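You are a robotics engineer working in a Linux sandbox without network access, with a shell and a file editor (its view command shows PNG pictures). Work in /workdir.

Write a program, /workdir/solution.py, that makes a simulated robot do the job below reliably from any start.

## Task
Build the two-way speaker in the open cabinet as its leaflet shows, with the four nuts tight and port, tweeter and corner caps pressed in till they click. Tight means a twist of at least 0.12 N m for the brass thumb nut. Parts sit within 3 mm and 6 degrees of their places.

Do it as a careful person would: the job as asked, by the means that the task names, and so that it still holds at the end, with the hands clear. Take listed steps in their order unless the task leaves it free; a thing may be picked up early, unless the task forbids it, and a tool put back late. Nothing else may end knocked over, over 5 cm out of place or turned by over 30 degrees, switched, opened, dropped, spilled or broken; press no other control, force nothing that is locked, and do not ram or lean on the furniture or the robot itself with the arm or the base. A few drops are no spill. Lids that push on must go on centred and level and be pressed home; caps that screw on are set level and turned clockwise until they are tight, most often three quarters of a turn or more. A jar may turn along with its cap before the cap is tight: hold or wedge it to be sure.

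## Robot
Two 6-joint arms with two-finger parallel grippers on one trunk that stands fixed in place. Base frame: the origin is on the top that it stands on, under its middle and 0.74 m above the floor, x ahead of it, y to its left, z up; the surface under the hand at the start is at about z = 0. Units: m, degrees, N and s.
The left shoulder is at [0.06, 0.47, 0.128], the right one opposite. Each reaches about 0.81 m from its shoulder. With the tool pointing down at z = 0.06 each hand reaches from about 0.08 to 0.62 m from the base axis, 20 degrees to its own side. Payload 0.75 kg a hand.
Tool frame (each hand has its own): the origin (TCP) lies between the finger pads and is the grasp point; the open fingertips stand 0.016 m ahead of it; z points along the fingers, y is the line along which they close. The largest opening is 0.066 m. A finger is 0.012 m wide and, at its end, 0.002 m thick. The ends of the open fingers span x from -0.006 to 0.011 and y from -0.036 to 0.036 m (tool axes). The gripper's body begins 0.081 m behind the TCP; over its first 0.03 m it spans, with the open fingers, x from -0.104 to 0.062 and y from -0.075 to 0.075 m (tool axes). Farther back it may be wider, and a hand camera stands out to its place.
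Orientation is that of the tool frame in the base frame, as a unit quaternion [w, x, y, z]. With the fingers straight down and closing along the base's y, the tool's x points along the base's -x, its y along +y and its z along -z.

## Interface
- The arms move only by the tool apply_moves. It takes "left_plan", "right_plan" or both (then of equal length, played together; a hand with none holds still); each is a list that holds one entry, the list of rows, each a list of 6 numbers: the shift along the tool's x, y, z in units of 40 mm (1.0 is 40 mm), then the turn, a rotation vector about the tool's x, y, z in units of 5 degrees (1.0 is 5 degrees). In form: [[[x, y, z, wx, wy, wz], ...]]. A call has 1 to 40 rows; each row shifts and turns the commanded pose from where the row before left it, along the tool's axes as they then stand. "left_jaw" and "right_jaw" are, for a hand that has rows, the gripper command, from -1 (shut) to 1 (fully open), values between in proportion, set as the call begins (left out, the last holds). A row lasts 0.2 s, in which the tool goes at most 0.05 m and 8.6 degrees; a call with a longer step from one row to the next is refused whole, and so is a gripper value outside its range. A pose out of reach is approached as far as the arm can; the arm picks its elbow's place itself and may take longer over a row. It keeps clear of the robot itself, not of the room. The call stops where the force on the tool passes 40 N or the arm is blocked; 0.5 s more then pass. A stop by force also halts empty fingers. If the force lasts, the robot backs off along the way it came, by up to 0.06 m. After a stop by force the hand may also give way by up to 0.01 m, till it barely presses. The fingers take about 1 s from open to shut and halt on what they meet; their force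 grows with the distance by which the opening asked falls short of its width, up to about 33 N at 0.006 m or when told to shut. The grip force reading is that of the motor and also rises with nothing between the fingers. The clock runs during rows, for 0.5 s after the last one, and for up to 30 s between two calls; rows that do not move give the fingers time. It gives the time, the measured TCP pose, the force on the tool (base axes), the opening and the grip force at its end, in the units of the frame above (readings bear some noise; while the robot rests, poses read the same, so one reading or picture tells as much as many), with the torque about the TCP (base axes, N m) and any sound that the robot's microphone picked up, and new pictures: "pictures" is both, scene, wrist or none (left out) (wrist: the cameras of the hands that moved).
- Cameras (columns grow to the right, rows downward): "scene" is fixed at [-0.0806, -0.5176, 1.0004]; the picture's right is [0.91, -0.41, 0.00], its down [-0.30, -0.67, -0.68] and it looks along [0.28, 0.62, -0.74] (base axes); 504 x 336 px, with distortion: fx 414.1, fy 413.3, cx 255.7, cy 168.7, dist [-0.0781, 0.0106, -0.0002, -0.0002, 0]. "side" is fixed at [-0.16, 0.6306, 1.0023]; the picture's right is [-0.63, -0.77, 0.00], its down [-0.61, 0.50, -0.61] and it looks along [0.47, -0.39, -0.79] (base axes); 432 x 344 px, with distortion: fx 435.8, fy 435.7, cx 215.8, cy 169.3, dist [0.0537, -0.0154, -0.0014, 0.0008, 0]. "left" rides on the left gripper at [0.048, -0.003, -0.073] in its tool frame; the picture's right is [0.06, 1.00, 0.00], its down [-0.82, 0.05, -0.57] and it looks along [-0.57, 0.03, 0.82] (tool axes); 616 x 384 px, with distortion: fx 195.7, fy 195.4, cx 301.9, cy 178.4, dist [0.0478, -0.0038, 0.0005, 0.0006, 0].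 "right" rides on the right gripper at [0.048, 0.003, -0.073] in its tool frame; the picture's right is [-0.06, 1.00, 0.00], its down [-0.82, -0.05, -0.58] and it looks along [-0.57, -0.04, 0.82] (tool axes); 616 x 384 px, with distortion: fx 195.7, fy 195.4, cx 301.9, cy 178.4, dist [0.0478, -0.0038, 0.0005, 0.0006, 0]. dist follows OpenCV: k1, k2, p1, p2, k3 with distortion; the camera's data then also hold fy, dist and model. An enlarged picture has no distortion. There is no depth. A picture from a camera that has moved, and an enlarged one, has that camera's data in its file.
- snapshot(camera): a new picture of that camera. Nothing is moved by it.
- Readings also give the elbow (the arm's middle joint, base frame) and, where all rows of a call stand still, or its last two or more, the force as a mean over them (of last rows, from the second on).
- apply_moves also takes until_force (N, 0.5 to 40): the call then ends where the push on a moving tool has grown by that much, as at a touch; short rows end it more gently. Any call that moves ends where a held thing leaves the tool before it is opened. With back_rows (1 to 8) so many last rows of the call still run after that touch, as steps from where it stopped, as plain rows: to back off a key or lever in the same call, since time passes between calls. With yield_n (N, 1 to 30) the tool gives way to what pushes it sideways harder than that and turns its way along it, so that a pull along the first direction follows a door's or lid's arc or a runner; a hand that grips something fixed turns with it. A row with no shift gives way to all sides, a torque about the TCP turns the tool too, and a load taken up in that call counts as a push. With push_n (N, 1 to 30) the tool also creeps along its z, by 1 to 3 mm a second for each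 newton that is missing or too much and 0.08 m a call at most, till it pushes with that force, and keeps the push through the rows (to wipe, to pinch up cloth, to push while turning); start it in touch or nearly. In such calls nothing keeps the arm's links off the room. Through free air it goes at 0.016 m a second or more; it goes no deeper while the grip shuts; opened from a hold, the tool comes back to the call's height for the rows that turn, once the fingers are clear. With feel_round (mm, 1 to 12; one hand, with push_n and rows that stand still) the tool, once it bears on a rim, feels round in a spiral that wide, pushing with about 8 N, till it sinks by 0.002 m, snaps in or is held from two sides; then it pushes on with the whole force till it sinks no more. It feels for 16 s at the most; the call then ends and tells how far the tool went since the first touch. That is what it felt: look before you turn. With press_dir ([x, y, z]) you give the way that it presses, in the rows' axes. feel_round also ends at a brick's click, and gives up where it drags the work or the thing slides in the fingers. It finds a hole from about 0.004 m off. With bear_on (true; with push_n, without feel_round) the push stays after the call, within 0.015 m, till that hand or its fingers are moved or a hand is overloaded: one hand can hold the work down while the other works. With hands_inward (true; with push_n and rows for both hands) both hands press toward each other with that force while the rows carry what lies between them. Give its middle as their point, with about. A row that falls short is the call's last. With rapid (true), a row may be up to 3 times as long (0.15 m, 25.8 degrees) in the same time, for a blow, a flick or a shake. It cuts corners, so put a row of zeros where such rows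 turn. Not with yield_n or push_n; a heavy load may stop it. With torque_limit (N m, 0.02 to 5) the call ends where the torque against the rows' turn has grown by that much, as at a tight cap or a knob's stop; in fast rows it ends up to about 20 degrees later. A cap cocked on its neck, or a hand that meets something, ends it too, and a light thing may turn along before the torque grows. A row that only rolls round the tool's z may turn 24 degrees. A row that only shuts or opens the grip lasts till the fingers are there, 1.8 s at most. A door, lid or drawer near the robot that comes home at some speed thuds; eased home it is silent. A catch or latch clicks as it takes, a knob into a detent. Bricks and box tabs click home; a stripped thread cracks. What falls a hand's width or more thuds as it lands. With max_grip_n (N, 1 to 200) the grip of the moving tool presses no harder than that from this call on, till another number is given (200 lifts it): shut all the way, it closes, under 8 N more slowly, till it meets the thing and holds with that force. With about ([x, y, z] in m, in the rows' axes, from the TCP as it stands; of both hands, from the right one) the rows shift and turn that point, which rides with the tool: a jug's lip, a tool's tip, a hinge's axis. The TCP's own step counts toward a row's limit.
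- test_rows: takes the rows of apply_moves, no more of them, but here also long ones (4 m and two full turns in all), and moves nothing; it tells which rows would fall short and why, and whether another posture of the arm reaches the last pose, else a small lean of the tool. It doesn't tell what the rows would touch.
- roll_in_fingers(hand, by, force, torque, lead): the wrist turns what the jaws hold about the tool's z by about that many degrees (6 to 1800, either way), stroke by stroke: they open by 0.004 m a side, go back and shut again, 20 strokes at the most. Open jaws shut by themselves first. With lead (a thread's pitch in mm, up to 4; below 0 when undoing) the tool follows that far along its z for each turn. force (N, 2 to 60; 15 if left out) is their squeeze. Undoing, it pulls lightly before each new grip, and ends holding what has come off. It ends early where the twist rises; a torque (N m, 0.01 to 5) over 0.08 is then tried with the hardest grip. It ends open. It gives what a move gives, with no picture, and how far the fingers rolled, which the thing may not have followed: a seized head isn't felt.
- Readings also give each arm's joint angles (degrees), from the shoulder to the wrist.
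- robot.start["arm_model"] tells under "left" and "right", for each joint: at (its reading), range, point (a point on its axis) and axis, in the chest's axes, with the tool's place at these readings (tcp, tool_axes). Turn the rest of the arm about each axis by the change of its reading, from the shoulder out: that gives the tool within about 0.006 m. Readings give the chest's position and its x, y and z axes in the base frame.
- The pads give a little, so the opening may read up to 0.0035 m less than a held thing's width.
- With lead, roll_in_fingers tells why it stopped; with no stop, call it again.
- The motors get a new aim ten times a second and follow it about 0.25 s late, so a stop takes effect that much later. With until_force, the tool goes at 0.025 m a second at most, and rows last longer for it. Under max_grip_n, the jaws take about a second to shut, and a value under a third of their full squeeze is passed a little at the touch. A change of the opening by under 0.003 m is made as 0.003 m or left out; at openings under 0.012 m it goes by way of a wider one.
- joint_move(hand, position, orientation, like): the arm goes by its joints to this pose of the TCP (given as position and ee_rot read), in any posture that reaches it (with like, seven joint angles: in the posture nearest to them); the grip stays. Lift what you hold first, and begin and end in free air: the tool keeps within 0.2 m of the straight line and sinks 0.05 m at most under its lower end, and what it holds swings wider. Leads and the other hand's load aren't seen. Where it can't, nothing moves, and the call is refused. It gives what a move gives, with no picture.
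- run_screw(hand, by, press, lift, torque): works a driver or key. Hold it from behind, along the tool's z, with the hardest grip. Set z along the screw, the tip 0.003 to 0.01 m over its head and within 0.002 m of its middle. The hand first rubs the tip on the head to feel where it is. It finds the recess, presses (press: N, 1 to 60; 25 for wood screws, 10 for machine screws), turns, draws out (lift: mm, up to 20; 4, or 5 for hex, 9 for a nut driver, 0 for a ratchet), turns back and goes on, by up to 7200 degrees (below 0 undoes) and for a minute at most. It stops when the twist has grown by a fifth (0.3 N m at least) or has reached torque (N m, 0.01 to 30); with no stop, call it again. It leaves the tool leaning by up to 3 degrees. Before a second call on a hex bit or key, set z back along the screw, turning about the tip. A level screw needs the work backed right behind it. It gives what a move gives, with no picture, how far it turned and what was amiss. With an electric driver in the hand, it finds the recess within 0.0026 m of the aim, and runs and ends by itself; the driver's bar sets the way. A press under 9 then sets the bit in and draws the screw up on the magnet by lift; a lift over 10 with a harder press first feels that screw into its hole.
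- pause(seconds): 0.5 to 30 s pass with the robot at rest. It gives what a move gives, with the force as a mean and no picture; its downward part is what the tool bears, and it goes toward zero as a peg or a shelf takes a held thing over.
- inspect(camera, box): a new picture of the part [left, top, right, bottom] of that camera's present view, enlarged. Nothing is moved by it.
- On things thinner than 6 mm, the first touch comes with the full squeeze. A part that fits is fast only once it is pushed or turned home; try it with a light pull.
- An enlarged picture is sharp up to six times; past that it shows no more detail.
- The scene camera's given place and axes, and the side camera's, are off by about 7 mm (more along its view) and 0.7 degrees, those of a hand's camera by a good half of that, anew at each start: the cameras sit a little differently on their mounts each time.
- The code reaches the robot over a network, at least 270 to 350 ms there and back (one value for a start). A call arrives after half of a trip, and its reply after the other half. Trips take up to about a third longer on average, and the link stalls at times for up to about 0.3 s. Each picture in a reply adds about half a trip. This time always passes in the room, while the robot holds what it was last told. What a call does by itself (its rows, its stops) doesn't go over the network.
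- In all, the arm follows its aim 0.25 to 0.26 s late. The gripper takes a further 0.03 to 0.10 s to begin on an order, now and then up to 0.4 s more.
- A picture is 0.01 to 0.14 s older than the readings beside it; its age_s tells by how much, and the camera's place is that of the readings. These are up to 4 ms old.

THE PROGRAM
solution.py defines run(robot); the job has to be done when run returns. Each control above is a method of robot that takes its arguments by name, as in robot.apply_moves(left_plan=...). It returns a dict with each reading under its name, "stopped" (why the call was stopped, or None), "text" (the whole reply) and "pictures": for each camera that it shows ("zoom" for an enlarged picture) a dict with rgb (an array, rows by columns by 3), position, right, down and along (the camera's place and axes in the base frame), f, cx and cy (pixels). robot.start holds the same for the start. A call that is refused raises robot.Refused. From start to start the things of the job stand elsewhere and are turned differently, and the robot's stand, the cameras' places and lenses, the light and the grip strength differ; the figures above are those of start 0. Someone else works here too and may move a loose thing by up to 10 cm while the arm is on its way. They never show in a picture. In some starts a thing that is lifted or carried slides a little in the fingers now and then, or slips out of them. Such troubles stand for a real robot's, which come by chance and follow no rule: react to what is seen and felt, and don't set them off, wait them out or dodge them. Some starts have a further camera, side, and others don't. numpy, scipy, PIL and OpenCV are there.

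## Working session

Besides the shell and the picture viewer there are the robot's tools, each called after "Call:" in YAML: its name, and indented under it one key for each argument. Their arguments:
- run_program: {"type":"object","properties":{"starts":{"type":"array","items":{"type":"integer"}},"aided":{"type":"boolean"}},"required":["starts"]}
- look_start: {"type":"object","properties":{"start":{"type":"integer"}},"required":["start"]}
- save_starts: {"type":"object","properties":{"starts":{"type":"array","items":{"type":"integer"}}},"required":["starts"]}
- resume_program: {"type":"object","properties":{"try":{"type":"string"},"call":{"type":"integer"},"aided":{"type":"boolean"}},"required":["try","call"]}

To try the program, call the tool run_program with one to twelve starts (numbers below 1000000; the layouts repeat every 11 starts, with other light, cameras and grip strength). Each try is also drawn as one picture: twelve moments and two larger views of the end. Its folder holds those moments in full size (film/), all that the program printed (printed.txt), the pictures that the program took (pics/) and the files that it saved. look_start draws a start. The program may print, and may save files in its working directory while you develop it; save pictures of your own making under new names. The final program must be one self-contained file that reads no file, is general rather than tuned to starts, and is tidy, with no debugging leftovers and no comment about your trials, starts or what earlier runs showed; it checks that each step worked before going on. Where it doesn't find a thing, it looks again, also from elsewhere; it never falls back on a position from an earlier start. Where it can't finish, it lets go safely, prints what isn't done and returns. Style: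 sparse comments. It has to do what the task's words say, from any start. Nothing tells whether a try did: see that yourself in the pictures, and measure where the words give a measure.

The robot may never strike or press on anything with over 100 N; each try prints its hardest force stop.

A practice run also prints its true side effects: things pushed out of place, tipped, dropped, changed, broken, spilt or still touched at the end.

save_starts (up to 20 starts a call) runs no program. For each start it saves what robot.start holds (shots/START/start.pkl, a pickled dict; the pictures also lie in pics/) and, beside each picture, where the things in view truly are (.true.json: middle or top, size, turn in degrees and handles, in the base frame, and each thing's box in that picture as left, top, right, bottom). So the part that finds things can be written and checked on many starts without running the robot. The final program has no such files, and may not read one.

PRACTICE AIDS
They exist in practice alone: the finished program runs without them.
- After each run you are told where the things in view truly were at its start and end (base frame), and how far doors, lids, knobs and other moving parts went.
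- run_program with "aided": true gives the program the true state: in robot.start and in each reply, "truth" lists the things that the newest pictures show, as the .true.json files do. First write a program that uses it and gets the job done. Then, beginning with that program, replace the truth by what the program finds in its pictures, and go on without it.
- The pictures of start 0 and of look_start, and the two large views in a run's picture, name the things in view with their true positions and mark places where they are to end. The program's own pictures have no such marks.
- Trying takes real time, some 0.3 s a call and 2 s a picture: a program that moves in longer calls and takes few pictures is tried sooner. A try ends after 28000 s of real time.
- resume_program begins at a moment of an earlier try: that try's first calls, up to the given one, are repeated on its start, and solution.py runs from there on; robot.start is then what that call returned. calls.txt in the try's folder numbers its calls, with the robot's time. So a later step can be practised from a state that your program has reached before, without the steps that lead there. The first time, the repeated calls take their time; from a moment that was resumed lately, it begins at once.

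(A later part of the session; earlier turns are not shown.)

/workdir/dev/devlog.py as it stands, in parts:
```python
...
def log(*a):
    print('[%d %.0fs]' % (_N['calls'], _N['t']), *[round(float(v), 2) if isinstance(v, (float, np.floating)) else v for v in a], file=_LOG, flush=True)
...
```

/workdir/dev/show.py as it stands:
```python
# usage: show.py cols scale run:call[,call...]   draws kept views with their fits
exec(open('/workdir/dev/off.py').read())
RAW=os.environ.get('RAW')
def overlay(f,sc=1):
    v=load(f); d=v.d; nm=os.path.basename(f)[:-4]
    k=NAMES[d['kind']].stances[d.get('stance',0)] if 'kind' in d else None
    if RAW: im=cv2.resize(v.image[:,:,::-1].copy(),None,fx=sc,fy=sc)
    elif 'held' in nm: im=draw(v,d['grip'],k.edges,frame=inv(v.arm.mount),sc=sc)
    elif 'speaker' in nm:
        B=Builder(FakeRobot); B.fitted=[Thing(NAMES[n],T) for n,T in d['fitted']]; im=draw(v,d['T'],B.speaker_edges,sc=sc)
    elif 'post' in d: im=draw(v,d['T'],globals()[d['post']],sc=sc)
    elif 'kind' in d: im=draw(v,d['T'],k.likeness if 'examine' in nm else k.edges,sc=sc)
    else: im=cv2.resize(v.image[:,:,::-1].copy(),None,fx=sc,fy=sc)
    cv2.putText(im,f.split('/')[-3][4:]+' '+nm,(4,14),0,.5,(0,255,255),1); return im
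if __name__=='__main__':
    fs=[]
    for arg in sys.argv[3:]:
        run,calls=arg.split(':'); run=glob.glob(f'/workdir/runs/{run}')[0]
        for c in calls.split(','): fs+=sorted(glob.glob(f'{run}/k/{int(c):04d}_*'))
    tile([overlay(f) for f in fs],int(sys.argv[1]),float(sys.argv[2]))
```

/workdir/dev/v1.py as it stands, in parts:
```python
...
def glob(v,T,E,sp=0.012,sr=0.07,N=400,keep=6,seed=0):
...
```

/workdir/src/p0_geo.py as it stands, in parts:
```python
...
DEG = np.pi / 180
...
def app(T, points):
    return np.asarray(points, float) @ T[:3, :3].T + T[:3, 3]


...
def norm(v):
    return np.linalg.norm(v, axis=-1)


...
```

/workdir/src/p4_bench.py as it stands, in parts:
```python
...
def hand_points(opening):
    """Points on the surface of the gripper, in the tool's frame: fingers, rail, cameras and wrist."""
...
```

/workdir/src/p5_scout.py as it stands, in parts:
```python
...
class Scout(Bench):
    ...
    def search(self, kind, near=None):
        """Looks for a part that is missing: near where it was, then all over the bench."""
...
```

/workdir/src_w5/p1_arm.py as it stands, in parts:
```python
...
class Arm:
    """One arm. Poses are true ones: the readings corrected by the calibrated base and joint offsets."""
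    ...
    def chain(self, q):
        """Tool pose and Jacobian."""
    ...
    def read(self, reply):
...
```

Call:
run_program:
  starts: [0,2,4,6,8,10]

```text
start 0: the program ran to its end; ended at 2183 s after 861 calls; force stops 0; side effects: none; picture: runs/025_start0/film.png
truly, at the start (base frame, m): open speaker cabinet middle [0.378, 0.306, 0.049], turned -92.0 degrees; crossover board middle [0.084, 0.141, 0.013], turned 17.0 degrees; wooden brace middle [0.478, 0.625, 0.015], turned -180.0 degrees; damping block middle [0.257, 0.179, 0.015], turned 60.0 degrees; damping block middle [0.483, 0.115, 0.015], turned -120.0 degrees; speaker baffle middle [0.395, 0.513, 0.022], turned -92.0 degrees; square woofer middle [0.373, 0.147, 0.028], turned -95.0 degrees; orange washer middle [0.178, 0.181, 0.003], turned -175.0 degrees; orange washer middle [0.283, -0.08, 0.003], turned -157.0 degrees; orange washer middle [0.177, 0.016, 0.003], turned -62.0 degrees; orange washer middle [0.168, 0.132, 0.003], turned 95.0 degrees; port tube middle [0.363, 0.009, 0.024], turned 180.0 degrees; dome tweeter middle [0.344, -0.078, 0.014], turned 179.0 degrees; brass thumb nut middle [0.312, -0.002, 0.006], turned 174.0 degrees; grey corner cap middle [0.203, 0.334, 0.007], turned -37.0 degrees; brass thumb nut middle [0.226, 0.079, 0.006], turned -62.0 degrees
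truly, at the end (base frame, m): open speaker cabinet middle [0.378, 0.306, 0.049], turned -92.0 degrees; crossover board middle [0.084, 0.141, 0.013], turned 17.0 degrees; wooden brace middle [0.115, 0.269, 0.015], turned -30.0 degrees; damping block middle [0.255, 0.129, 0.015], turned -120.0 degrees; damping block middle [0.483, 0.115, 0.015], turned -120.0 degrees; speaker baffle middle [0.395, 0.513, 0.022], turned -92.0 degrees; square woofer middle [0.373, 0.147, 0.028], turned -95.0 degrees; orange washer middle [0.178, 0.181, 0.003], turned -175.0 degrees; orange washer middle [0.283, -0.08, 0.003], turned -157.0 degrees; orange washer middle [0.177, 0.016, 0.003], turned -62.0 degrees; orange washer middle [0.168, 0.132, 0.003], turned 95.0 degrees; port tube middle [0.115, -0.032, 0.024], turned -113.0 degrees; dome tweeter middle [0.503, -0.082, 0.014], turned 153.0 degrees; brass thumb nut middle [0.312, -0.002, 0.006], turned 174.0 degrees; grey corner cap middle [0.203, 0.334, 0.007], turned -37.0 degrees; brass thumb nut middle [0.226, 0.079, 0.006], turned -62.0 degrees

start 2: the program ran to its end; ended at 3021 s after 880 calls; force stops 0; side effects: none; picture: runs/025_start2/film.png
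truly, at the start (base frame, m): open speaker cabinet middle [0.35, 0.198, 0.049], turned -90.0 degrees; crossover board middle [0.124, -0.151, 0.013], turned 4.0 degrees; wooden brace middle [0.295, 0.49, 0.015], turned 171.0 degrees; damping block middle [0.611, -0.114, 0.015], turned -157.0 degrees; damping block middle [0.485, 0.053, 0.015], turned -95.0 degrees; speaker baffle middle [0.325, 0.366, 0.026], turned -96.0 degrees; square woofer middle [0.335, 0.045, 0.028], turned -54.0 degrees; orange washer middle [0.241, 0.097, 0.003], turned -31.0 degrees; orange washer middle [0.469, 0.003, 0.003], turned 84.0 degrees; orange washer middle [0.254, -0.165, 0.003], turned -127.0 degrees; orange washer middle [0.488, -0.18, 0.003], turned 66.0 degrees; port tube middle [0.363, -0.18, 0.024], turned -68.0 degrees; dome tweeter middle [0.216, -0.082, 0.014], turned -93.0 degrees; brass thumb nut middle [0.462, -0.101, 0.006], turned -41.0 degrees; grey corner cap middle [0.503, 0.388, 0.007], turned -158.0 degrees; brass thumb nut middle [0.326, -0.066, 0.006], turned -162.0 degrees
truly, at the end (base frame, m): open speaker cabinet middle [0.35, 0.198, 0.049], turned -90.0 degrees; crossover board middle [0.124, -0.151, 0.013], turned 4.0 degrees; wooden brace middle [0.11, 0.229, 0.015], turned 89.0 degrees; damping block middle [0.611, -0.114, 0.015], turned -157.0 degrees; damping block middle [0.391, 0.484, 0.015], turned -90.0 degrees; speaker baffle middle [0.325, 0.366, 0.026], turned -96.0 degrees; square woofer middle [0.333, 0.048, 0.028], turned -48.0 degrees; orange washer middle [0.241, 0.097, 0.003], turned -31.0 degrees; orange washer middle [0.469, 0.003, 0.003], turned 84.0 degrees; orange washer middle [0.254, -0.165, 0.003], turned -127.0 degrees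; orange washer middle [0.488, -0.18, 0.003], turned 66.0 degrees; port tube middle [0.13, 0.067, 0.024], turned -176.0 degrees; dome tweeter middle [0.208, 0.026, 0.014], turned 115.0 degrees; brass thumb nut middle [0.462, -0.101, 0.006], turned -41.0 degrees; grey corner cap middle [0.503, 0.388, 0.007], turned -158.0 degrees; brass thumb nut middle [0.326, -0.066, 0.006], turned -162.0 degrees

start 4: the program ran to its end; ended at 3056 s after 1037 calls; force stops 2, the hardest at 52 N; side effects: none; picture: runs/025_start4/film.png
truly, at the start (base frame, m): open speaker cabinet middle [0.36, 0.19, 0.049], turned -90.0 degrees; crossover board middle [0.161, 0.248, 0.013], turned -158.0 degrees; wooden brace middle [0.455, 0.469, 0.015], turned -8.0 degrees; damping block middle [0.181, 0.151, 0.015], turned 109.0 degrees; damping block middle [0.617, -0.112, 0.015], turned 161.0 degrees; speaker baffle middle [0.358, 0.349, 0.026], turned -89.0 degrees; square woofer middle [0.341, 0.039, 0.028], turned 177.0 degrees; orange washer middle [0.266, -0.169, 0.003], turned 6.0 degrees; orange washer middle [0.257, -0.104, 0.003], turned 25.0 degrees; orange washer middle [0.263, 0.054, 0.003], turned 153.0 degrees; orange washer middle [0.491, -0.075, 0.003], turned 130.0 degrees; port tube middle [0.435, -0.127, 0.024], turned 30.0 degrees; dome tweeter middle [0.186, 0.061, 0.014], turned 168.0 degrees; brass thumb nut middle [0.43, 0.054, 0.006], turned -122.0 degrees; grey corner cap middle [0.274, 0.515, 0.007], turned -4.0 degrees; brass thumb nut middle [0.149, -0.15, 0.006], turned 70.0 degrees
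truly, at the end (base frame, m): open speaker cabinet middle [0.361, 0.195, 0.049], turned -92.0 degrees; crossover board middle [0.161, 0.248, 0.013], turned -158.0 degrees; wooden brace middle [0.109, 0.094, 0.015], turned 90.0 degrees; damping block middle [0.148, -0.028, 0.015], turned 180.0 degrees; damping block middle [0.617, -0.112, 0.015], turned 161.0 degrees; speaker baffle middle [0.358, 0.349, 0.026], turned -89.0 degrees; square woofer middle [0.227, 0.105, 0.036], turned 171.0 degrees; orange washer middle [0.266, -0.169, 0.003], turned 6.0 degrees; orange washer middle [0.26, -0.108, 0.003], turned 25.0 degrees; orange washer middle [0.275, 0.073, 0.003], turned 157.0 degrees; orange washer middle [0.491, -0.075, 0.003], turned 130.0 degrees; port tube middle [0.468, 0.492, 0.024], turned 72.0 degrees; dome tweeter middle [0.226, -0.062, 0.014], turned 144.0 degrees; brass thumb nut middle [0.168, 0.053, 0.006], turned -118.0 degrees; grey corner cap middle [0.274, 0.515, 0.007], turned -4.0 degrees; brass thumb nut middle [0.149, -0.15, 0.006], turned 70.0 degrees

start 6: the program ran to its end; ended at 1914 s after 871 calls; force stops 0; side effects: none; picture: runs/025_start6/film.png
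truly, at the start (base frame, m): open speaker cabinet middle [0.36, 0.19, 0.049], turned -90.0 degrees; crossover board middle [0.056, 0.12, 0.013], turned -69.0 degrees; wooden brace middle [0.474, 0.506, 0.015], turned 21.0 degrees; damping block middle [0.485, 0.044, 0.015], turned -108.0 degrees; damping block middle [0.387, -0.143, 0.015], turned -149.0 degrees; speaker baffle middle [0.268, 0.355, 0.026], turned -89.0 degrees; square woofer middle [0.381, 0.012, 0.028], turned -93.0 degrees; orange washer middle [0.18, -0.072, 0.003], turned -63.0 degrees; orange washer middle [0.16, 0.025, 0.003], turned -75.0 degrees; orange washer middle [0.212, -0.033, 0.003], turned 27.0 degrees; orange washer middle [0.498, -0.161, 0.003], turned 108.0 degrees; port tube middle [0.542, -0.078, 0.024], turned 75.0 degrees; dome tweeter middle [0.634, -0.11, 0.014], turned -90.0 degrees; brass thumb nut middle [0.165, 0.095, 0.006], turned -171.0 degrees; grey corner cap middle [0.459, 0.308, 0.007], turned 150.0 degrees; brass thumb nut middle [0.306, -0.103, 0.006], turned 69.0 degrees
truly, at the end (base frame, m): open speaker cabinet middle [0.36, 0.19, 0.049], turned -90.0 degrees; crossover board middle [0.056, 0.12, 0.013], turned -69.0 degrees; wooden brace middle [0.452, 0.45, 0.006], turned 151.0 degrees; damping block middle [0.128, 0.191, 0.015], turned 0.0 degrees; damping block middle [0.387, -0.143, 0.015], turned -149.0 degrees; speaker baffle middle [0.268, 0.355, 0.026], turned -89.0 degrees; square woofer middle [0.381, 0.012, 0.028], turned -93.0 degrees; orange washer middle [0.179, -0.073, 0.003], turned -62.0 degrees; orange washer middle [0.16, 0.025, 0.003], turned -75.0 degrees; orange washer middle [0.213, -0.033, 0.003], turned 28.0 degrees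; orange washer middle [0.498, -0.161, 0.003], turned 108.0 degrees; port tube middle [0.269, 0.013, 0.024], turned -84.0 degrees; dome tweeter middle [0.249, 0.49, 0.014], turned 130.0 degrees; brass thumb nut middle [0.108, 0.312, 0.006], turned -30.0 degrees; grey corner cap middle [0.459, 0.308, 0.007], turned 150.0 degrees; brass thumb nut middle [0.306, -0.103, 0.006], turned 69.0 degrees

start 8: the program ran to its end; ended at 2126 s after 864 calls; force stops 1, the hardest at 40 N; side effects: none; picture: runs/025_start8/film.png
truly, at the start (base frame, m): open speaker cabinet middle [0.318, 0.188, 0.049], turned 92.0 degrees; crossover board middle [0.357, -0.172, 0.013], turned 3.0 degrees; wooden brace middle [0.089, 0.258, 0.015], turned 80.0 degrees; damping block middle [0.481, 0.072, 0.015], turned -87.0 degrees; damping block middle [0.494, -0.007, 0.015], turned -108.0 degrees; speaker baffle middle [0.361, 0.401, 0.025], turned -6.0 degrees; square woofer middle [0.357, 0.022, 0.028], turned -91.0 degrees; orange washer middle [0.122, -0.031, 0.003], turned -177.0 degrees; orange washer middle [0.201, 0.017, 0.003], turned -56.0 degrees; orange washer middle [0.135, 0.065, 0.003], turned -159.0 degrees; orange washer middle [0.206, -0.054, 0.003], turned -157.0 degrees; port tube middle [0.336, -0.085, 0.024], turned -63.0 degrees; dome tweeter middle [0.523, -0.119, 0.014], turned -79.0 degrees; brass thumb nut middle [0.087, 0.026, 0.006], turned 155.0 degrees; grey corner cap middle [0.244, 0.472, 0.007], turned -110.0 degrees; brass thumb nut middle [0.506, 0.127, 0.006], turned -142.0 degrees
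truly, at the end (base frame, m):

start 10: the program ran to its end; ended at 2073 s after 851 calls; force stops 0; side effects: none; picture: runs/025_start10/film.png
truly, at the start (base frame, m): open speaker cabinet middle [0.378, 0.242, 0.049], turned -93.0 degrees; crossover board middle [0.101, 0.162, 0.013], turned -27.0 degrees; wooden brace middle [0.494, 0.545, 0.015], turned 156.0 degrees; damping block middle [0.479, 0.124, 0.015], turned -98.0 degrees; damping block middle [0.49, 0.05, 0.015], turned -90.0 degrees; speaker baffle middle [0.369, 0.422, 0.026], turned -91.0 degrees; square woofer middle [0.374, 0.097, 0.028], turned -83.0 degrees; orange washer middle [0.287, 0.037, 0.003], turned 67.0 degrees; orange washer middle [0.372, -0.127, 0.003], turned 143.0 degrees; orange washer middle [0.265, -0.105, 0.003], turned 96.0 degrees; orange washer middle [0.396, 0.015, 0.003], turned -135.0 degrees; port tube middle [0.479, -0.017, 0.024], turned 53.0 degrees; dome tweeter middle [0.155, -0.14, 0.014], turned -126.0 degrees; brass thumb nut middle [0.179, 0.357, 0.006], turned 52.0 degrees; grey corner cap middle [0.208, 0.273, 0.007], turned 106.0 degrees; brass thumb nut middle [0.272, 0.138, 0.006], turned 95.0 degrees
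truly, at the end (base frame, m): open speaker cabinet middle [0.376, 0.243, 0.049], turned -93.0 degrees; crossover board middle [0.091, 0.163, 0.013], turned -24.0 degrees; wooden brace middle [0.164, 0.046, 0.015], turned 90.0 degrees; damping block middle [0.109, -0.034, 0.015], turned -150.0 degrees; damping block middle [0.49, 0.05, 0.015], turned -90.0 degrees; speaker baffle middle [0.369, 0.422, 0.026], turned -91.0 degrees; square woofer middle [0.377, 0.102, 0.028], turned -84.0 degrees; orange washer middle [0.294, 0.06, 0.003], turned 115.0 degrees; orange washer middle [0.372, -0.127, 0.003], turned 143.0 degrees; orange washer middle [0.265, -0.105, 0.003], turned 96.0 degrees; orange washer middle [0.396, 0.015, 0.003], turned -135.0 degrees; port tube middle [0.111, 0.067, 0.024], turned 14.0 degrees; dome tweeter middle [0.23, 0.068, 0.014], turned -1.0 degrees; brass thumb nut middle [0.15, 0.289, 0.006], turned -137.0 degrees; grey corner cap middle [0.208, 0.273, 0.007], turned 106.0 degrees; brass thumb nut middle [0.272, 0.138, 0.006], turned 95.0 degrees
```

```bash
cd /workdir && cat > dev/droplog.py <<'EOF'
import re,sys,glob
for f in sorted(glob.glob(sys.argv[1]+'/log.txt')):
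    print('==',f); line=''
    for l in open(f):
        c=l.split()[0][1:] if l.startswith('[') else ''
        if 'DROPPED' in l: print(line); line=c+' '+l.split('DROPPED')[1].split('[')[0]+': '
        elif ' examine ' in l: m=re.search(r'\[\((\d), (-?\d+), ([\d.]+)\)',l); line+='e%s(%s) '%(m[1],m[3])
        elif ' take ' in l:
            m=re.search(r'(left|right) spin (\S+) pitch (\S+) room (\S+) miss (\S+) high (\S+)',l); line+='t%s%d%s '%(m[1][0],float(m[3]),'!@'+c if float(m[5])>3.5 or float(m[6])>2.5 else '')
        elif 'set down' in l: line+='d '
        elif 'RIGHTED' in l: line+='RIGHTED(%s) '%l.split()[-1]
        elif 'TROUBLE' in l: line+=' '.join(l.split()[2:])+'@'+c+' '
        elif "'stopped'" in l: line+='STOP@'+c+' '
        elif 'Error' in l: line+=l
    print(line)
EOF
python3 dev/droplog.py 'runs/025_*' | cut -c1-420
```

```text
== runs/025_start0/log.txt
tl0 
73  brace : e2(0.97) tr-12 d e2(1.0) tl38 d e0(0.0) e2(0.15) e0(0.21) e2(0.08) e1(0.17) e1(0.49) e1(0.39) e1(0.34) e0(0.0) e1(0.92) tl38 d e0(1.0) tl0 RIGHTED(104) d e0(1.0) tl0 
201  corner cap : e0(0.81) tr12 d e0(0.92) tl0 RIGHTED(37) d e0(0.89) tr0 d tl0 
283  tweeter : e0(0.29) e0(0.3) e0(0.28) e0(0.19) e1(0.23) e1(0.31) e0(0.15) e1(0.17) e1(0.2) e0(0.29) e1(0.28) e0(0.26) e1(0.21) e1(0.22) e1(0.3) e1(0.19) e1(0.2) e1(0.23) e0(0.29) e1(0.28) e0(0.29) e0(0.13) e1(0.22) e1(0.31) e0(0.08) e1(0.24) e0(0.05) e0(0.3) e1(0.28) e1(0.31) e1(0.28) e1(0.22) e1(0.3) e1(0.18) e1(0.19) e1(0.17) e0(0.28) e0(0.3) e0(0.28) e0(0.08) e0(0.12) e0(0.12) e0(0.08) e0(0.14) e0(0.13) e0(0.29
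544  thumb nut : e0(0.99) tr0!@561 tr0 d e0(0.0) e0(0.0) e0(0.0) e0(0.99) tl0 RIGHTED(63) d e0(0.98) tl0 
628  port : e2(0.69) tl41 d e1(0.81) tl34 d e0(0.9) tl0 RIGHTED(59) d e0(0.93) tl0 
712  damping block : e0(1.0) tr0 d e0(1.0) tl0 RIGHTED(37) d e0(1.0) tl0 
770  port : e2(0.54) e2(0.7) tl41 d e1(0.79) tl34!@817 tl34 d e0(0.92) tl0 RIGHTED(81) d e0(0.91) 
== runs/025_start10/log.txt
tl0 
73  brace : e2(0.62) tl38 d e2(0.12) e0(0.0) e2(0.12) e2(0.59) tl0 d e2(1.0) tl38 d e2(0.09) e0(0.24) e0(0.23) e0(0.0) e1(0.3) e1(0.42) e1(0.46) e2(0.18) e1(0.4) e1(0.93) tl38 d e0(1.0) tl0 RIGHTED(149) d e0(1.0) tl0 
246  thumb nut : e2(0.85) tl38 d e1(0.96) tl38 d e0(0.98) tl0 RIGHTED(61) d e0(0.96) tr0 d tl0 
358  tweeter : e0(0.9) tl0 RIGHTED(19) d e0(0.93) tl0 d tl0 
423  damping block : e0(0.47) e0(0.6) tr12!@444 e0(0.5) e0(0.54) e0(0.59) tl0!@472 tl0 RIGHTED(60) d e0(0.94) tl0 
506  corner cap : e1(0.88) tl0 d e1(0.86) tl0 d e1(0.71) tl0 d e1(0.77) tl0 d e1(0.74) tl0 d e1(0.71) tl38 d e0(0.91) tl0 RIGHTED(150) d e0(0.92) tr-12 d tl0 
701  port : e1(0.84) tl34 d e0(0.97) tl0 RIGHTED(38) d e0(0.95) tl0 
760  port : e1(0.3) e1(0.26) e0(0.22) e1(0.17) e1(0.19) e1(0.21) e2(0.68) tl41 d e1(0.74) tl34 d e0(0.97) tl0 RIGHTED(82) d e0(0.94) 
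== runs/025_start2/log.txt
tl0 
81  brace : e2(1.0) tl0 d e2(1.0) tl38 d e2(0.05) e2(0.26) e0(0.22) e1(1.0) tl38 d e0(1.0) tl0 RIGHTED(92) d e0(0.76) tr0 d tl0 
212  port : e2(0.76) tl41 d e1(0.93) tl34 d e0(0.96) tl0 RIGHTED(58) d e0(0.96) tl0 
292  thumb nut : e2(0.87) tl0 d e2(0.9) tl38 d e1(0.99) tl38 d e0(0.94) tl0 RIGHTED(78) d e0(0.99) tl0 
394  tweeter : e0(0.87) tl0 RIGHTED(17) d e0(0.96) tl-12 d tl0 
448  damping block : e0(0.94) tl0 RIGHTED(22) d e0(0.96) tl0!@499 tl0!@521 tl0!@534 tl0!@555 tl0!@577 tl0!@590 tl0!@610 tl0!@632 tl0!@645 tl0!@667 tl0!@693 tl0!@719 tl0!@744 tl0!@769 tl0!@782 tl0!@807 tl33 d tl0 
837  corner cap : e0(0.88) tr0 d e0(0.81) tl0 RIGHTED(34) d e0(0.89) 
== runs/025_start4/log.txt
tl0 
73  brace : e2(0.99) tl0 d e2(1.0) STOP@105 tl38!@105 tl38 d e2(0.08) e2(0.1) e2(0.07) e2(0.91) tl0 d e2(1.0) tl38 d e0(0.2) e1(0.52) e0(0.1) e0(0.0) e2(0.1) e1(0.13) e1(0.37) e1(0.5) e1(0.31) e1(1.0) tl38 d e0(0.96) tl0 RIGHTED(181) d e0(0.54) e0(1.0) tr0 d tl0 
298  port : e2(0.68) tl41 d e1(0.93) tl34 d e0(0.91) tl0 RIGHTED(60) d e0(0.92) e0(1.0) tl0 
385  damping block : e0(1.0) tl0 RIGHTED(16) d e0(1.0) tl0 
430  tweeter : e1(0.26) e1(0.29) e1(0.42) e1(0.2) e1(0.16) e0(0.15) e0(0.1) e0(0.15) e0(0.07) e1(0.26) e0(0.21) e1(0.42) e0(0.12) e0(0.09) e0(0.1) e1(0.14) e1(0.18) e1(0.19) e1(0.26) e1(0.27) e1(0.42) e1(0.16) e0(0.15) e1(0.21) e1(0.19) e1(0.19) e1(0.18) e1(0.26) e1(0.26) e1(0.41) e1(0.18) e1(0.21) e0(0.14) e0(0.13) e1(0.2) e1(0.2) e1(0.19) e1(0.31) e1(0.41) e0(0.18) e1(0.19) e1(0.16) e0(0.17) e1(0.21) e0(0.15) e1(0.
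713  thumb nut : e1(0.91) tr0 d e1(0.84) tl38 d e0(0.96) tl0 RIGHTED(58) d e0(0.96) tl0!@795 tl0!@816 tl0!@830 tl0!@844 tl0!@865 tl0!@879 tl0!@896 tl0!@918 tl33 d tl0 
948  corner cap : e2(0.84) tl38 d e1(0.71) STOP@993 tl38!@993 tl38 d e0(0.94) tl0 RIGHTED(80) d e0(0.94) 
== runs/025_start6/log.txt
tl0 
76  brace : e2(1.0) tl38 d e2(0.14) e1(0.37) e0(0.37) e1(0.95) tl38 d e0(1.0) tl0 RIGHTED(67) d e0(1.0) tl-12 d tl0 
180  damping block : e0(0.6) tl0 RIGHTED(16) d e0(1.0) tr-33 d tl0 
238  tweeter : e0(0.94) tl0 RIGHTED(19) d e0(0.97) tr-12!@278 tr-12 d tl0 
321  port : e1(0.92) tl0 d e1(0.89) tl34 d e0(0.93) tl0 RIGHTED(52) d e0(0.92) tl0 
394  thumb nut : e2(0.87) tl38 d e1(0.95) tl38 d e0(0.94) tl0 RIGHTED(53) d e0(0.96) tl24 d tl0 
487  corner cap : e0(0.94) tl0 RIGHTED(22) d e0(0.91) tl0 
530  port : e1(0.83) tl33 d e1(0.84) tl0 d e1(0.82) tl34 d e0(0.87) tl0 RIGHTED(80) d e0(0.91) tl0 
631  corner cap : e2(0.86) tl38 d e1(0.76) tl38 d e0(0.94) tl0 RIGHTED(57) d e0(0.94) tl0 
711  brace : e2(0.91) tl0 d e2(0.58) tl38 d e2(0.12) e1(0.37) e0(0.32) e1(0.99) tl38 d e0(1.0) tl0 RIGHTED(77) d e0(1.0) tl0 
810  thumb nut : e2(0.84) tl38 d e1(0.96) tl38 d e0(0.96) tl0 RIGHTED(52) d e0(0.96) 
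== runs/025_start8/log.txt
tl0 
78  brace : e2(0.64) tl0 d e2(0.45) e2(0.45) e1(0.27) e2(1.0) tl38 d e0(0.0) e2(0.14) e1(0.37) e1(1.0) tl38 d e0(1.0) tl0 RIGHTED(88) d e0(1.0) tr-12 d tl0 
211  tweeter : e0(0.9) tl0 RIGHTED(16) d e0(0.96) tl0 
255  thumb nut : e0(0.98) tl0 RIGHTED(17) d e0(0.96) tl0 
293  damping block : e1(0.53) e0(0.42) e0(0.54) e0(0.51) e0(0.43) e0(0.62) tl0 RIGHTED(34) d e0(1.0) tr0 d tl0 
366  port : e1(0.26) e0(0.2) e1(0.77) tl33 d e1(0.87) STOP@405 tl-48!@405 tl-48 d e0(0.96) tl0 RIGHTED(72) d e0(0.96) e0(0.88) tl0 
465  corner cap : e0(0.0) e1(0.27) e1(0.71) e0(0.0) e1(0.26) e1(0.17) e1(0.26) e1(0.27) e1(0.26) e1(0.54) e1(0.32) e1(0.31) e1(0.08) e1(0.21) e1(0.18) e2(0.17) e1(0.29) e1(0.13) e1(0.25) e1(0.22) e0(0.0) e1(0.17) e2(0.75) tl38 d e1(0.83) tl38 d e0(0.88) tl0 RIGHTED(129) d e0(0.88) tl0 
615  port : e2(0.74) tl41 d e1(0.76) tl34 d e0(0.92) tl0 RIGHTED(62) d e0(0.94) tl0 
698  corner cap : e1(0.85) tl38 d e0(0.91) tl0 RIGHTED(35) d e0(0.91) tl0 
754  brace : e2(0.99) tl0 d e2(0.97) tl38 d e2(0.18) e1(0.69) e0(0.35) e1(0.31) e0(0.37) e1(0.83) tl38 d e0(1.0) tl0 RIGHTED(101) d e0(1.0) 
```

```bash
cd /workdir && sed -n '/^\[48[0-9] /,/^\[535 /p' runs/025_start2/log.txt | cut -c1-170 | head -24; sed -n '/^\[78[0-9] /,/^\[817 /p' runs/025_start4/log.txt | cut -c1-170 | head -12; grep -h "stopped" runs/025_start[48]/log.txt | cut -c1-220; python3 - <<'EOF'
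import re
for s,k in ((2,'brace'),(6,'brace')):
    L=open(f'/workdir/runs/025_start{s}/log.txt').read().split('\n')
    print([l[:100] for l in L if ('examine brace' in l or 'set down brace' in l)][:9])
EOF
```

```text
[481 1123s] sight corner cap 0.79 30 [ 0.04  1.47 -0.03]
[488 1161s]   settle [ -1.28   0.52 -64.08] [  0.6  -10.85  -8.6   -0.5   19.2    0.76] [ 27.88 -38.8  151.5    1.26  66.89  27.82]
[494 1197s]   settle [ -2.76   1.2  -61.15] [  0.57 -10.08  -8.38  -0.51  18.2    0.68] [ 27.85 -38.04 151.72   1.26  65.89  27.74]
[499 1231s]   settle [ -2.74   1.45 -60.24] [ 0.63 -9.97 -8.24 -0.48 17.93  0.66] [ 27.91 -37.93 151.86   1.28  65.62  27.71]
[499 1231s] take corner cap left spin 0.0 pitch 0.0 room 1.32 miss 3.1 high 60.24
[502 1237s] sight corner cap 0.84 32 [-0.3  -0.51  0.03]
[509 1277s]   settle [ -0.83   1.4  -66.39] [  0.18 -10.93  -9.04   0.06  19.87   0.21] [ 28.99 -38.93 151.08   1.81  67.58 -31.2 ]
[515 1314s]   settle [ -0.76   1.33 -66.37] [  0.18 -10.94  -9.03   0.06  19.88   0.21] [ 28.98 -38.94 151.09   1.81  67.6  -31.2 ]
[521 1351s]   settle [ -1.72   2.25 -63.47] [  0.3  -10.34  -8.73   0.08  18.92   0.31] [ 29.1  -38.33 151.38   1.82  66.64 -31.1 ]
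[521 1351s] take corner cap left spin 300.0 pitch 0.0 room -0.5 miss 2.83 high 63.47
[524 1357s] sight corner cap 0.92 35 [0.3  0.3  0.12]
[528 1374s]   settle [ -0.21   0.74 -25.95] [-0.02 -5.25 -3.23  0.17  8.52 -0.07] [ 27.99 -33.12 156.78   1.92  56.22  -2.29]
[531 1389s]   settle [ -0.12   0.73 -25.88] [-0.01 -5.25 -3.22  0.17  8.51 -0.07] [ 27.99 -33.12 156.79   1.92  56.21  -2.29]
[534 1405s]   settle [ -0.07   0.7  -25.82] [-0.01 -5.27 -3.19  0.17  8.49 -0.07] [ 27.99 -33.14 156.82   1.92  56.19  -2.29]
[534 1405s] take corner cap left spin 330.0 pitch 0.0 room -1.78 miss 0.71 high 25.82
[537 1410s] sight corner cap 0.89 34 [-0.2   0.32 -0.03]
[544 1448s]   settle [ -1.67   0.39 -65.22] [ -0.33 -11.2   -8.67   0.06  19.29  -0.63] [ 26.96 -39.24 151.45   1.81  67.05  26.43]
[550 1485s]   settle [ -2.18   0.61 -62.96] [ -0.32 -10.89  -8.35   0.04  18.58  -0.74] [ 26.97 -38.94 151.77   1.8   66.34  26.33]
[555 1519s]   settle [ -2.91   1.16 -60.65] [ -0.17 -10.16  -8.23  -0.02  17.96  -0.07] [ 27.12 -38.2  151.89   1.74  65.72  26.99]
[555 1519s] take corner cap left spin 0.0 pitch 0.0 room 1.09 miss 3.13 high 60.65
[558 1525s] sight corner cap 0.84 32 [-0.   -0.55 -0.06]
[565 1566s]   settle [ -0.99  -0.16 -70.13] [ -0.23 -11.74  -9.41  -0.05  20.8   -0.87] [ 28.53 -39.72 150.69   1.69  68.52 -32.31]
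[571 1605s]   settle [ -0.55  -0.43 -69.11] [ -0.19 -11.78  -9.19  -0.09  20.61  -0.85] [ 28.57 -39.76 150.92   1.65  68.33 -32.3 ]
[577 1643s]   settle [ -1.78   1.79 -64.51] [  0.43 -10.56  -8.83  -0.13  19.18   0.25] [ 29.19 -38.55 151.27   1.61  66.9  -31.19]
[781 2132s] sight corner cap 0.84 32 [ 0.1  -0.8   0.01]
[787 2158s]   settle [  1.78   3.59 -32.55] [ 1.42 -6.12 -4.42  0.05 10.47  1.17] [ 60.78 -36.03 156.58   0.48  58.9  -28.  ]
[791 2177s]   settle [  1.78   3.59 -32.55] [ 1.42 -6.12 -4.42  0.05 10.47  1.17] [ 60.78 -36.03 156.58   0.48  58.9  -28.  ]
[795 2196s]   settle [  1.79   3.57 -32.49] [ 1.42 -6.12 -4.41  0.05 10.45  1.17] [ 60.78 -36.03 156.59   0.48  58.88 -28.  ]
[795 2196s] take corner cap left spin 270.0 pitch 0.0 room -0.6 miss 3.99 high 32.49
[798 2202s] sight corner cap 0.76 29 [ 0.22  0.52 -0.02]
[806 2244s]   settle [ -3.6    6.77 -60.54] [ 0.46 -8.13 -9.43 -0.14 17.91  0.94] [ 58.27 -38.1  151.62   0.28  66.36  30.22]
[811 2277s]   settle [ -4.25   8.05 -56.54] [ 0.48 -7.25 -9.03 -0.13 16.64  0.94] [ 58.28 -37.22 152.02   0.3   65.1   30.22]
[816 2308s]   settle [ -5.65   9.5  -51.15] [ 0.28 -5.95 -8.55 -0.12 14.94  0.74] [ 58.09 -35.92 152.49   0.31  63.39  30.02]
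[816 2308s] take corner cap left spin 330.0 pitch 0.0 room -0.8 miss 11.05 high 51.15
[819 2314s] sight corner cap 0.84 32 [-0.3  -0.16 -0.04]
[824 2337s]   settle [ -0.12   3.2  -27.98] [ 0.82 -4.46 -4.24 -0.08  9.29  0.53] [ 59.46 -34.33 156.76   0.34  57.69   0.64]
[105 268s]   ~ apply_moves {'stopped': 'stopped in row 19 (left hand): the force on the tool passed its limit at 52 N (the readings are from after the stop); the commanded pose is now the measured one'}
[993 2973s]   ~ apply_moves {'stopped': 'stopped in row 4 (left hand): the force on the tool passed its limit at 40 N (the readings are from after the stop); the commanded pose is now the measured one'}
[405 1009s]   ~ apply_moves {'stopped': 'stopped in row 4 (left hand): the force on the tool passed its limit at 40 N (the readings are from after the stop); the commanded pose is now the measured one'}
['[87 218s] examine brace [(2, 78, 1.0), (0, -22, 0.47), (1, -73, 0.16)] [176.91  39.5 ]', '[101 248s] set down brace [109.46  50.5    0.29]', '[105 256s] examine brace [(2, 78, 1.0), (0, -22, 0.47), (1, -86, 0.14)] [109.85  49.24]', '[125 303s] set down brace [130.52 250.61  -0.4 ]', '[129 313s] examine brace [(2, -107, 0.05), (0, -999, 0.0), (1, -999, 0.0)] [120.39 253.52]', '[132 326s] examine brace [(2, -48, 0.26), (0, -48, 0.24), (1, -61, 0.31)] [117.78 243.46]', '[135 339s] examine brace [(0, -64, 0.22), (2, -70, 0.24), (1, -86, 0.19)] [119.55 248.61]', '[139 350s] examine brace [(1, 68, 1.0), (0, -37, 0.37), (2, -62, 0.28)] [102.46 234.28]', '[156 386s] set down brace [130.4  229.91   1.03]']
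['[80 197s] examine brace [(2, 78, 1.0), (0, -22, 0.47), (1, -87, 0.12)] [472.72 476.88]', '[100 242s] set down brace [410.63 489.99   0.07]', '[104 251s] examine brace [(2, -90, 0.14), (0, -999, 0.0), (1, -999, 0.0)] [406.05 501.82]', '[106 257s] examine brace [(1, -48, 0.37), (0, -75, 0.14), (2, -80, 0.13)] [398.07 497.26]', '[108 265s] examine brace [(0, -40, 0.37), (2, -51, 0.29), (1, -68, 0.27)] [412.51 494.91]', '[112 275s] examine brace [(1, 65, 0.95), (0, -40, 0.35), (2, -59, 0.29)] [406.36 520.9 ]', '[126 306s] set down brace [470.61 450.03   1.37]', '[130 313s] examine brace [(0, 68, 1.0), (2, -29, 0.45), (1, -78, 0.14)] [471.48 449.71]', '[147 344s] set down brace [449.56 450.19  -0.13]']
```

```bash
cd /workdir && cat > /tmp/t2.py <<'EOF'
exec(open('/workdir/dev/off.py').read())
import re
rows=[]
for f in sorted(glob.glob('/workdir/runs/02[1-5]_*/log.txt')):
    L=open(f).read().split('\n')
    for i,l in enumerate(L):
        m=re.search(r'take (.*) (left|right) spin (\S+) pitch (\S+) room (\S+) miss (\S+) high (\S+)',l)
        if not m or m[2]!='left': continue
        q=re.findall(r'\[([^\]]*)\]',L[i-1])
        if len(q)<4: continue
        q=np.array(q[3].split(),float)*DEG; a=Arm(FakeRobot,m[2]); T=a.chain(q)[0]
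        H=hand_points(30); P=app(T,H); body=H[:,2]<-55
        r=norm(P[:,:2]-a.shoulder[:2]); 
        if r.min()>150: continue
        k=np.argmin(np.where(body,r,999))
        wrist=T[:3,3]-200*T[:3,2]
        rows.append((float(m[7])>5,f[14:25],int(float(m[4])),round(float(m[7])),round(float(m[5])),'tips r',round(r[~body].min()),'body r',round(r[k]),'z',round(P[k,2]),H[k].round().astype(int),'wrist',round(norm(wrist-a.shoulder)),np.round(q/DEG).astype(int)))
seen=set()
for r in sorted(rows,key=lambda r:(r[0],r[8])):
    key=(r[0],r[2],r[8]//3)
    if key not in seen and (r[0] or r[8]<118 or r[6]<125): seen.add(key); print(*r)
EOF
python3 /tmp/t2.py; python3 dev/show.py 4 0.6 025_start2:129,132,139 025_start6:104,106,112 025_start0:289 025_start4:436
```

```text
False 023_start26 12 -1 16 tips r 122 body r 83 z 104 [ 66  13 -74] wrist 193 [ 59 -18 154   0  55   0]
False 023_start27 0 0 16 tips r 129 body r 84 z 95 [ 66 -13 -74] wrist 177 [-24 -24 157  -3  48   3]
False 021_start1/ 12 0 14 tips r 122 body r 85 z 104 [ 66 -13 -74] wrist 197 [-18 -16 153  -2  55  -2]
False 024_start9/ 0 0 17 tips r 124 body r 89 z 104 [ 22  80 -78] wrist 199 [ 12 -19 153  -2  48  73]
False 021_start2/ 12 0 18 tips r 127 body r 90 z 105 [ 66  13 -74] wrist 200 [ 28 -16 153   1  55  -2]
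False 024_start9/ 0 2 28 tips r 130 body r 95 z 102 [ 22 -80 -78] wrist 202 [ 54 -18 152  -3  47 -66]
False 024_start7/ 0 0 17 tips r 143 body r 96 z 92 [ 66  13 -74] wrist 183 [ 61 -22 156   6  44   1]
False 023_start22 0 1 23 tips r 145 body r 99 z 94 [ 66 -13 -74] wrist 187 [ -3 -21 155   0  45  -6]
False 023_start27 0 0 28 tips r 148 body r 102 z 94 [ 66 -13 -74] wrist 194 [ 60 -19 154  -3  46  -3]
False 023_start31 0 0 31 tips r 152 body r 106 z 96 [ 66  13 -74] wrist 197 [ 35 -19 153  -3  46   6]
False 023_start22 -12 0 8 tips r 168 body r 108 z 221 [  42    0 -215] wrist 177 [ 44 -23 157   1  32  -3]
False 025_start8/ 0 0 32 tips r 155 body r 108 z 92 [ 66  13 -74] wrist 196 [-12 -19 154   1  44   4]
False 024_start9/ -52 2 7 tips r 138 body r 116 z 85 [-22  80 -78] wrist 248 [ 77  11 143 -37  73 163]
False 024_start7/ 38 0 20 tips r 168 body r 117 z 186 [   0   42 -215] wrist 166 [-44 -10 160  74  38  48]
False 025_start4/ 33 1 -8 tips r 123 body r 123 z 114 [ 66  13 -74] wrist 252 [ 59   2 142   0  69   1]
False 025_start2/ 33 0 -12 tips r 124 body r 126 z 114 [ 66  13 -74] wrist 256 [ 22   2 141   6  69   4]
True 025_start2/ 0 83 -14 tips r 87 body r 57 z 204 [  22  -80 -102] wrist 218 [ 29 -42 149   2  72 -61]
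True 025_start4/ 0 28 -4 tips r 113 body r 68 z 122 [ 66  13 -74] wrist 179 [ 59 -34 157   0  58   1]
True 025_start2/ 0 77 -11 tips r 79 body r 69 z 199 [ -22   80 -102] wrist 212 [ 27 -41 150   2  71 132]
True 025_start4/ 0 29 -1 tips r 100 body r 72 z 123 [ 66 -13 -74] wrist 180 [ 60 -34 157   1  58 -29]
True 025_start2/ 0 69 0 tips r 101 body r 75 z 161 [ 66 -13 -74] wrist 210 [ 29 -39 151   2  68 -32]
True 025_start4/ 0 55 -1 tips r 103 body r 79 z 149 [ 66  13 -74] wrist 202 [ 58 -37 152   1  65  30]
True 024_start9/ 38 22 5 tips r 117 body r 81 z 114 [ 22  80 -78] wrist 196 [  6 -11 154  36  63  39]
True 024_start9/ 38 22 3 tips r 129 body r 87 z 104 [ -22  -80 -102] wrist 182 [ 74 -13 156 -49  58 -43]
True 024_start9/ 38 25 3 tips r 128 body r 93 z 89 [-22  80 -78] wrist 201 [-20 -10 152  39  62  42]
True 024_start7/ -52 21 9 tips r 114 body r 110 z 101 [-22  80 -78] wrist 247 [109   7 143 -25  76 159]
True 024_start7/ -52 15 10 tips r 116 body r 112 z 94 [-22  80 -78] wrist 248 [110   8 143 -25  74 160]
True 024_start7/ -52 15 9 tips r 116 body r 114 z 94 [-22  80 -78] wrist 250 [110   9 143 -25  75 161]
```

View /tmp/m.png

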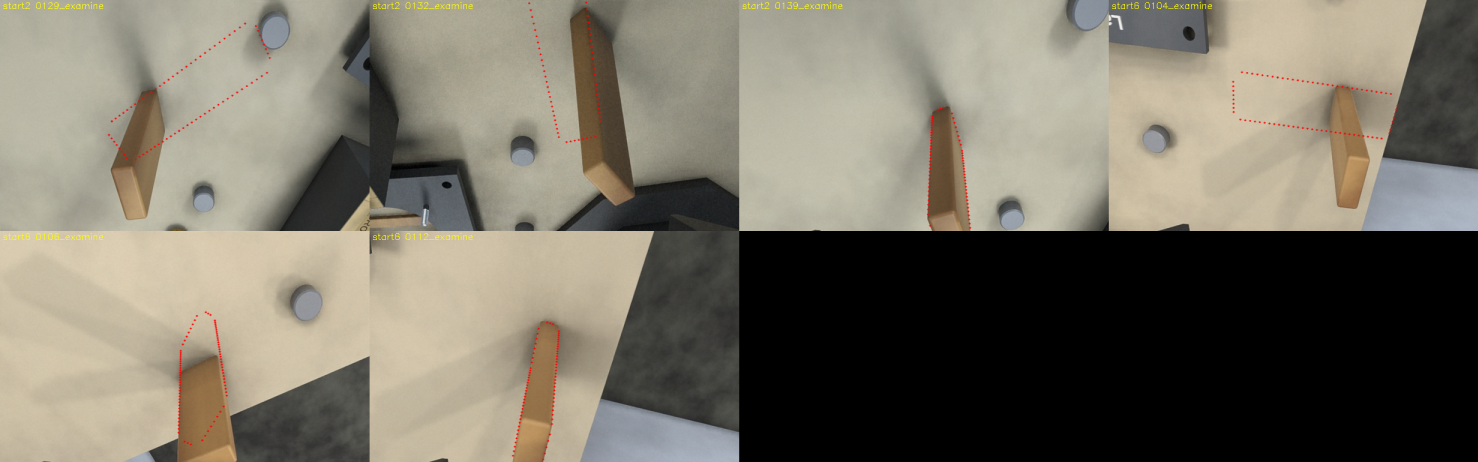

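```bash
cd /workdir && sed -n '/^\[107 /,/^\[125 /p' runs/025_start2/log.txt | grep -v settle | cut -c1-150;  sed -n '/^\[82 /,/^\[100 /p' runs/025_start6/log.txt | grep -v settle | cut -c1-150; ls runs/025_start0/k | sed -n '/028[3-9]/p;/029[0-5]/p' | tr '\n' ' '; ls runs/025_start4/k | sed -n '/04[3-4][0-9]/p' | tr '\n' ' '
```

```text
[107 265s] sight brace 1.0 65 [ 2.15 -0.82 -0.46]
[117 282s] take brace left spin 180.0 pitch 38.0 room 14.36 miss 0.31 high 0.33
[118 284s] shut 28.8 29.4
[121 287s] held brace 1.0 49 [0.89 0.19 0.72] [ 0.15  0.09 -0.13]
[123 300s] held brace 0.92 45 [ 0.01 -0.46 -0.16] [-0.17 -0.06  0.01]
[125 303s] set down brace [130.52 250.61  -0.4 ]
[82 204s] sight brace 1.0 63 [-1.15  0.69 -0.11]
[92 222s] take brace left spin 0.0 pitch 38.0 room 16.58 miss 0.65 high 0.57
[93 223s] shut 28.8 33.1
[96 226s] held brace 1.0 46 [ 0.7  -0.15  0.61] [ 0.32 -0.23  0.48]
[98 238s] held brace 0.91 42 [ 0.06 -0.26 -0.23] [-0.24 -0.12 -0.  ]
[100 242s] set down brace [410.63 489.99   0.07]
0286_s.pkl 0288_examine.pkl 0291_examine.pkl 0294_examine.pkl 0433_s.pkl 0435_examine.pkl 0438_examine.pkl 0441_examine.pkl 0444_examine.pkl 0447_examine.pkl 
```

```bash
cd /workdir && RAW=1 python3 dev/show.py 3 0.7 025_start0:288,291,294 025_start4:435,438,441; grep -h "examine damping" runs/025_start10/log.txt runs/025_start8/log.txt | cut -c1-130 | head -12; sed -n '/^\[506 /,/^\[560 /p' runs/025_start10/log.txt | grep -E "take|set down|examine" | cut -c1-130
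```

```text
[429 1012s] examine damping block [(0, -12, 0.47), (2, -17, 0.48), (1, -30, 0.38)] [307.34  25.18]
[432 1024s] examine damping block [(0, 0, 0.6), (2, -40, 0.37), (1, -43, 0.27)] [307.39  34.11]
[454 1092s] examine damping block [(0, -10, 0.5), (2, -14, 0.51), (1, -38, 0.35)] [312.54  30.88]
[457 1103s] examine damping block [(0, -8, 0.54), (2, -27, 0.43), (1, -47, 0.28)] [306.79  34.08]
[460 1115s] examine damping block [(0, -1, 0.59), (2, -18, 0.48), (1, -46, 0.29)] [307.46  32.62]
[492 1185s] examine damping block [(0, 42, 0.94), (2, -19, 0.46), (1, -36, 0.36)] [108.31 -30.13]
[299 731s] examine damping block [(1, -10, 0.53), (0, -12, 0.5), (2, -25, 0.43)] [221.06  23.98]
[302 742s] examine damping block [(0, -20, 0.42), (2, -32, 0.38), (1, -42, 0.33)] [225.37  21.09]
[305 754s] examine damping block [(0, -8, 0.54), (2, -27, 0.44), (1, -54, 0.28)] [223.57  20.12]
[311 776s] examine damping block [(0, -9, 0.51), (2, -27, 0.41), (1, -37, 0.34)] [226.58  12.34]
[314 787s] examine damping block [(0, -19, 0.43), (2, -40, 0.35), (1, -47, 0.3)] [221.19  27.33]
[317 799s] examine damping block [(0, 2, 0.62), (2, -22, 0.47), (1, -42, 0.35)] [225.53  20.58]
[511 1234s] examine corner cap [(1, 62, 0.88), (0, -51, 0.28), (2, -102, 0.22)] [286.81 -19.05]
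[524 1264s] take corner cap left spin 180.0 pitch 0.0 room 36.78 miss 0.76 high -1.77
[532 1283s] set down corner cap [229.46  -9.71  -0.  ]
[537 1299s] examine corner cap [(1, 43, 0.86), (0, -58, 0.25), (2, -96, 0.25)] [228.25  -6.17]
[544 1319s] take corner cap left spin 180.0 pitch 0.0 room 23.73 miss 0.64 high 0.39
[552 1341s] set down corner cap [230.11  -9.84  -0.64]
[557 1357s] examine corner cap [(1, 19, 0.71), (0, -61, 0.22), (2, -110, 0.19)] [229.86  -2.19]
```

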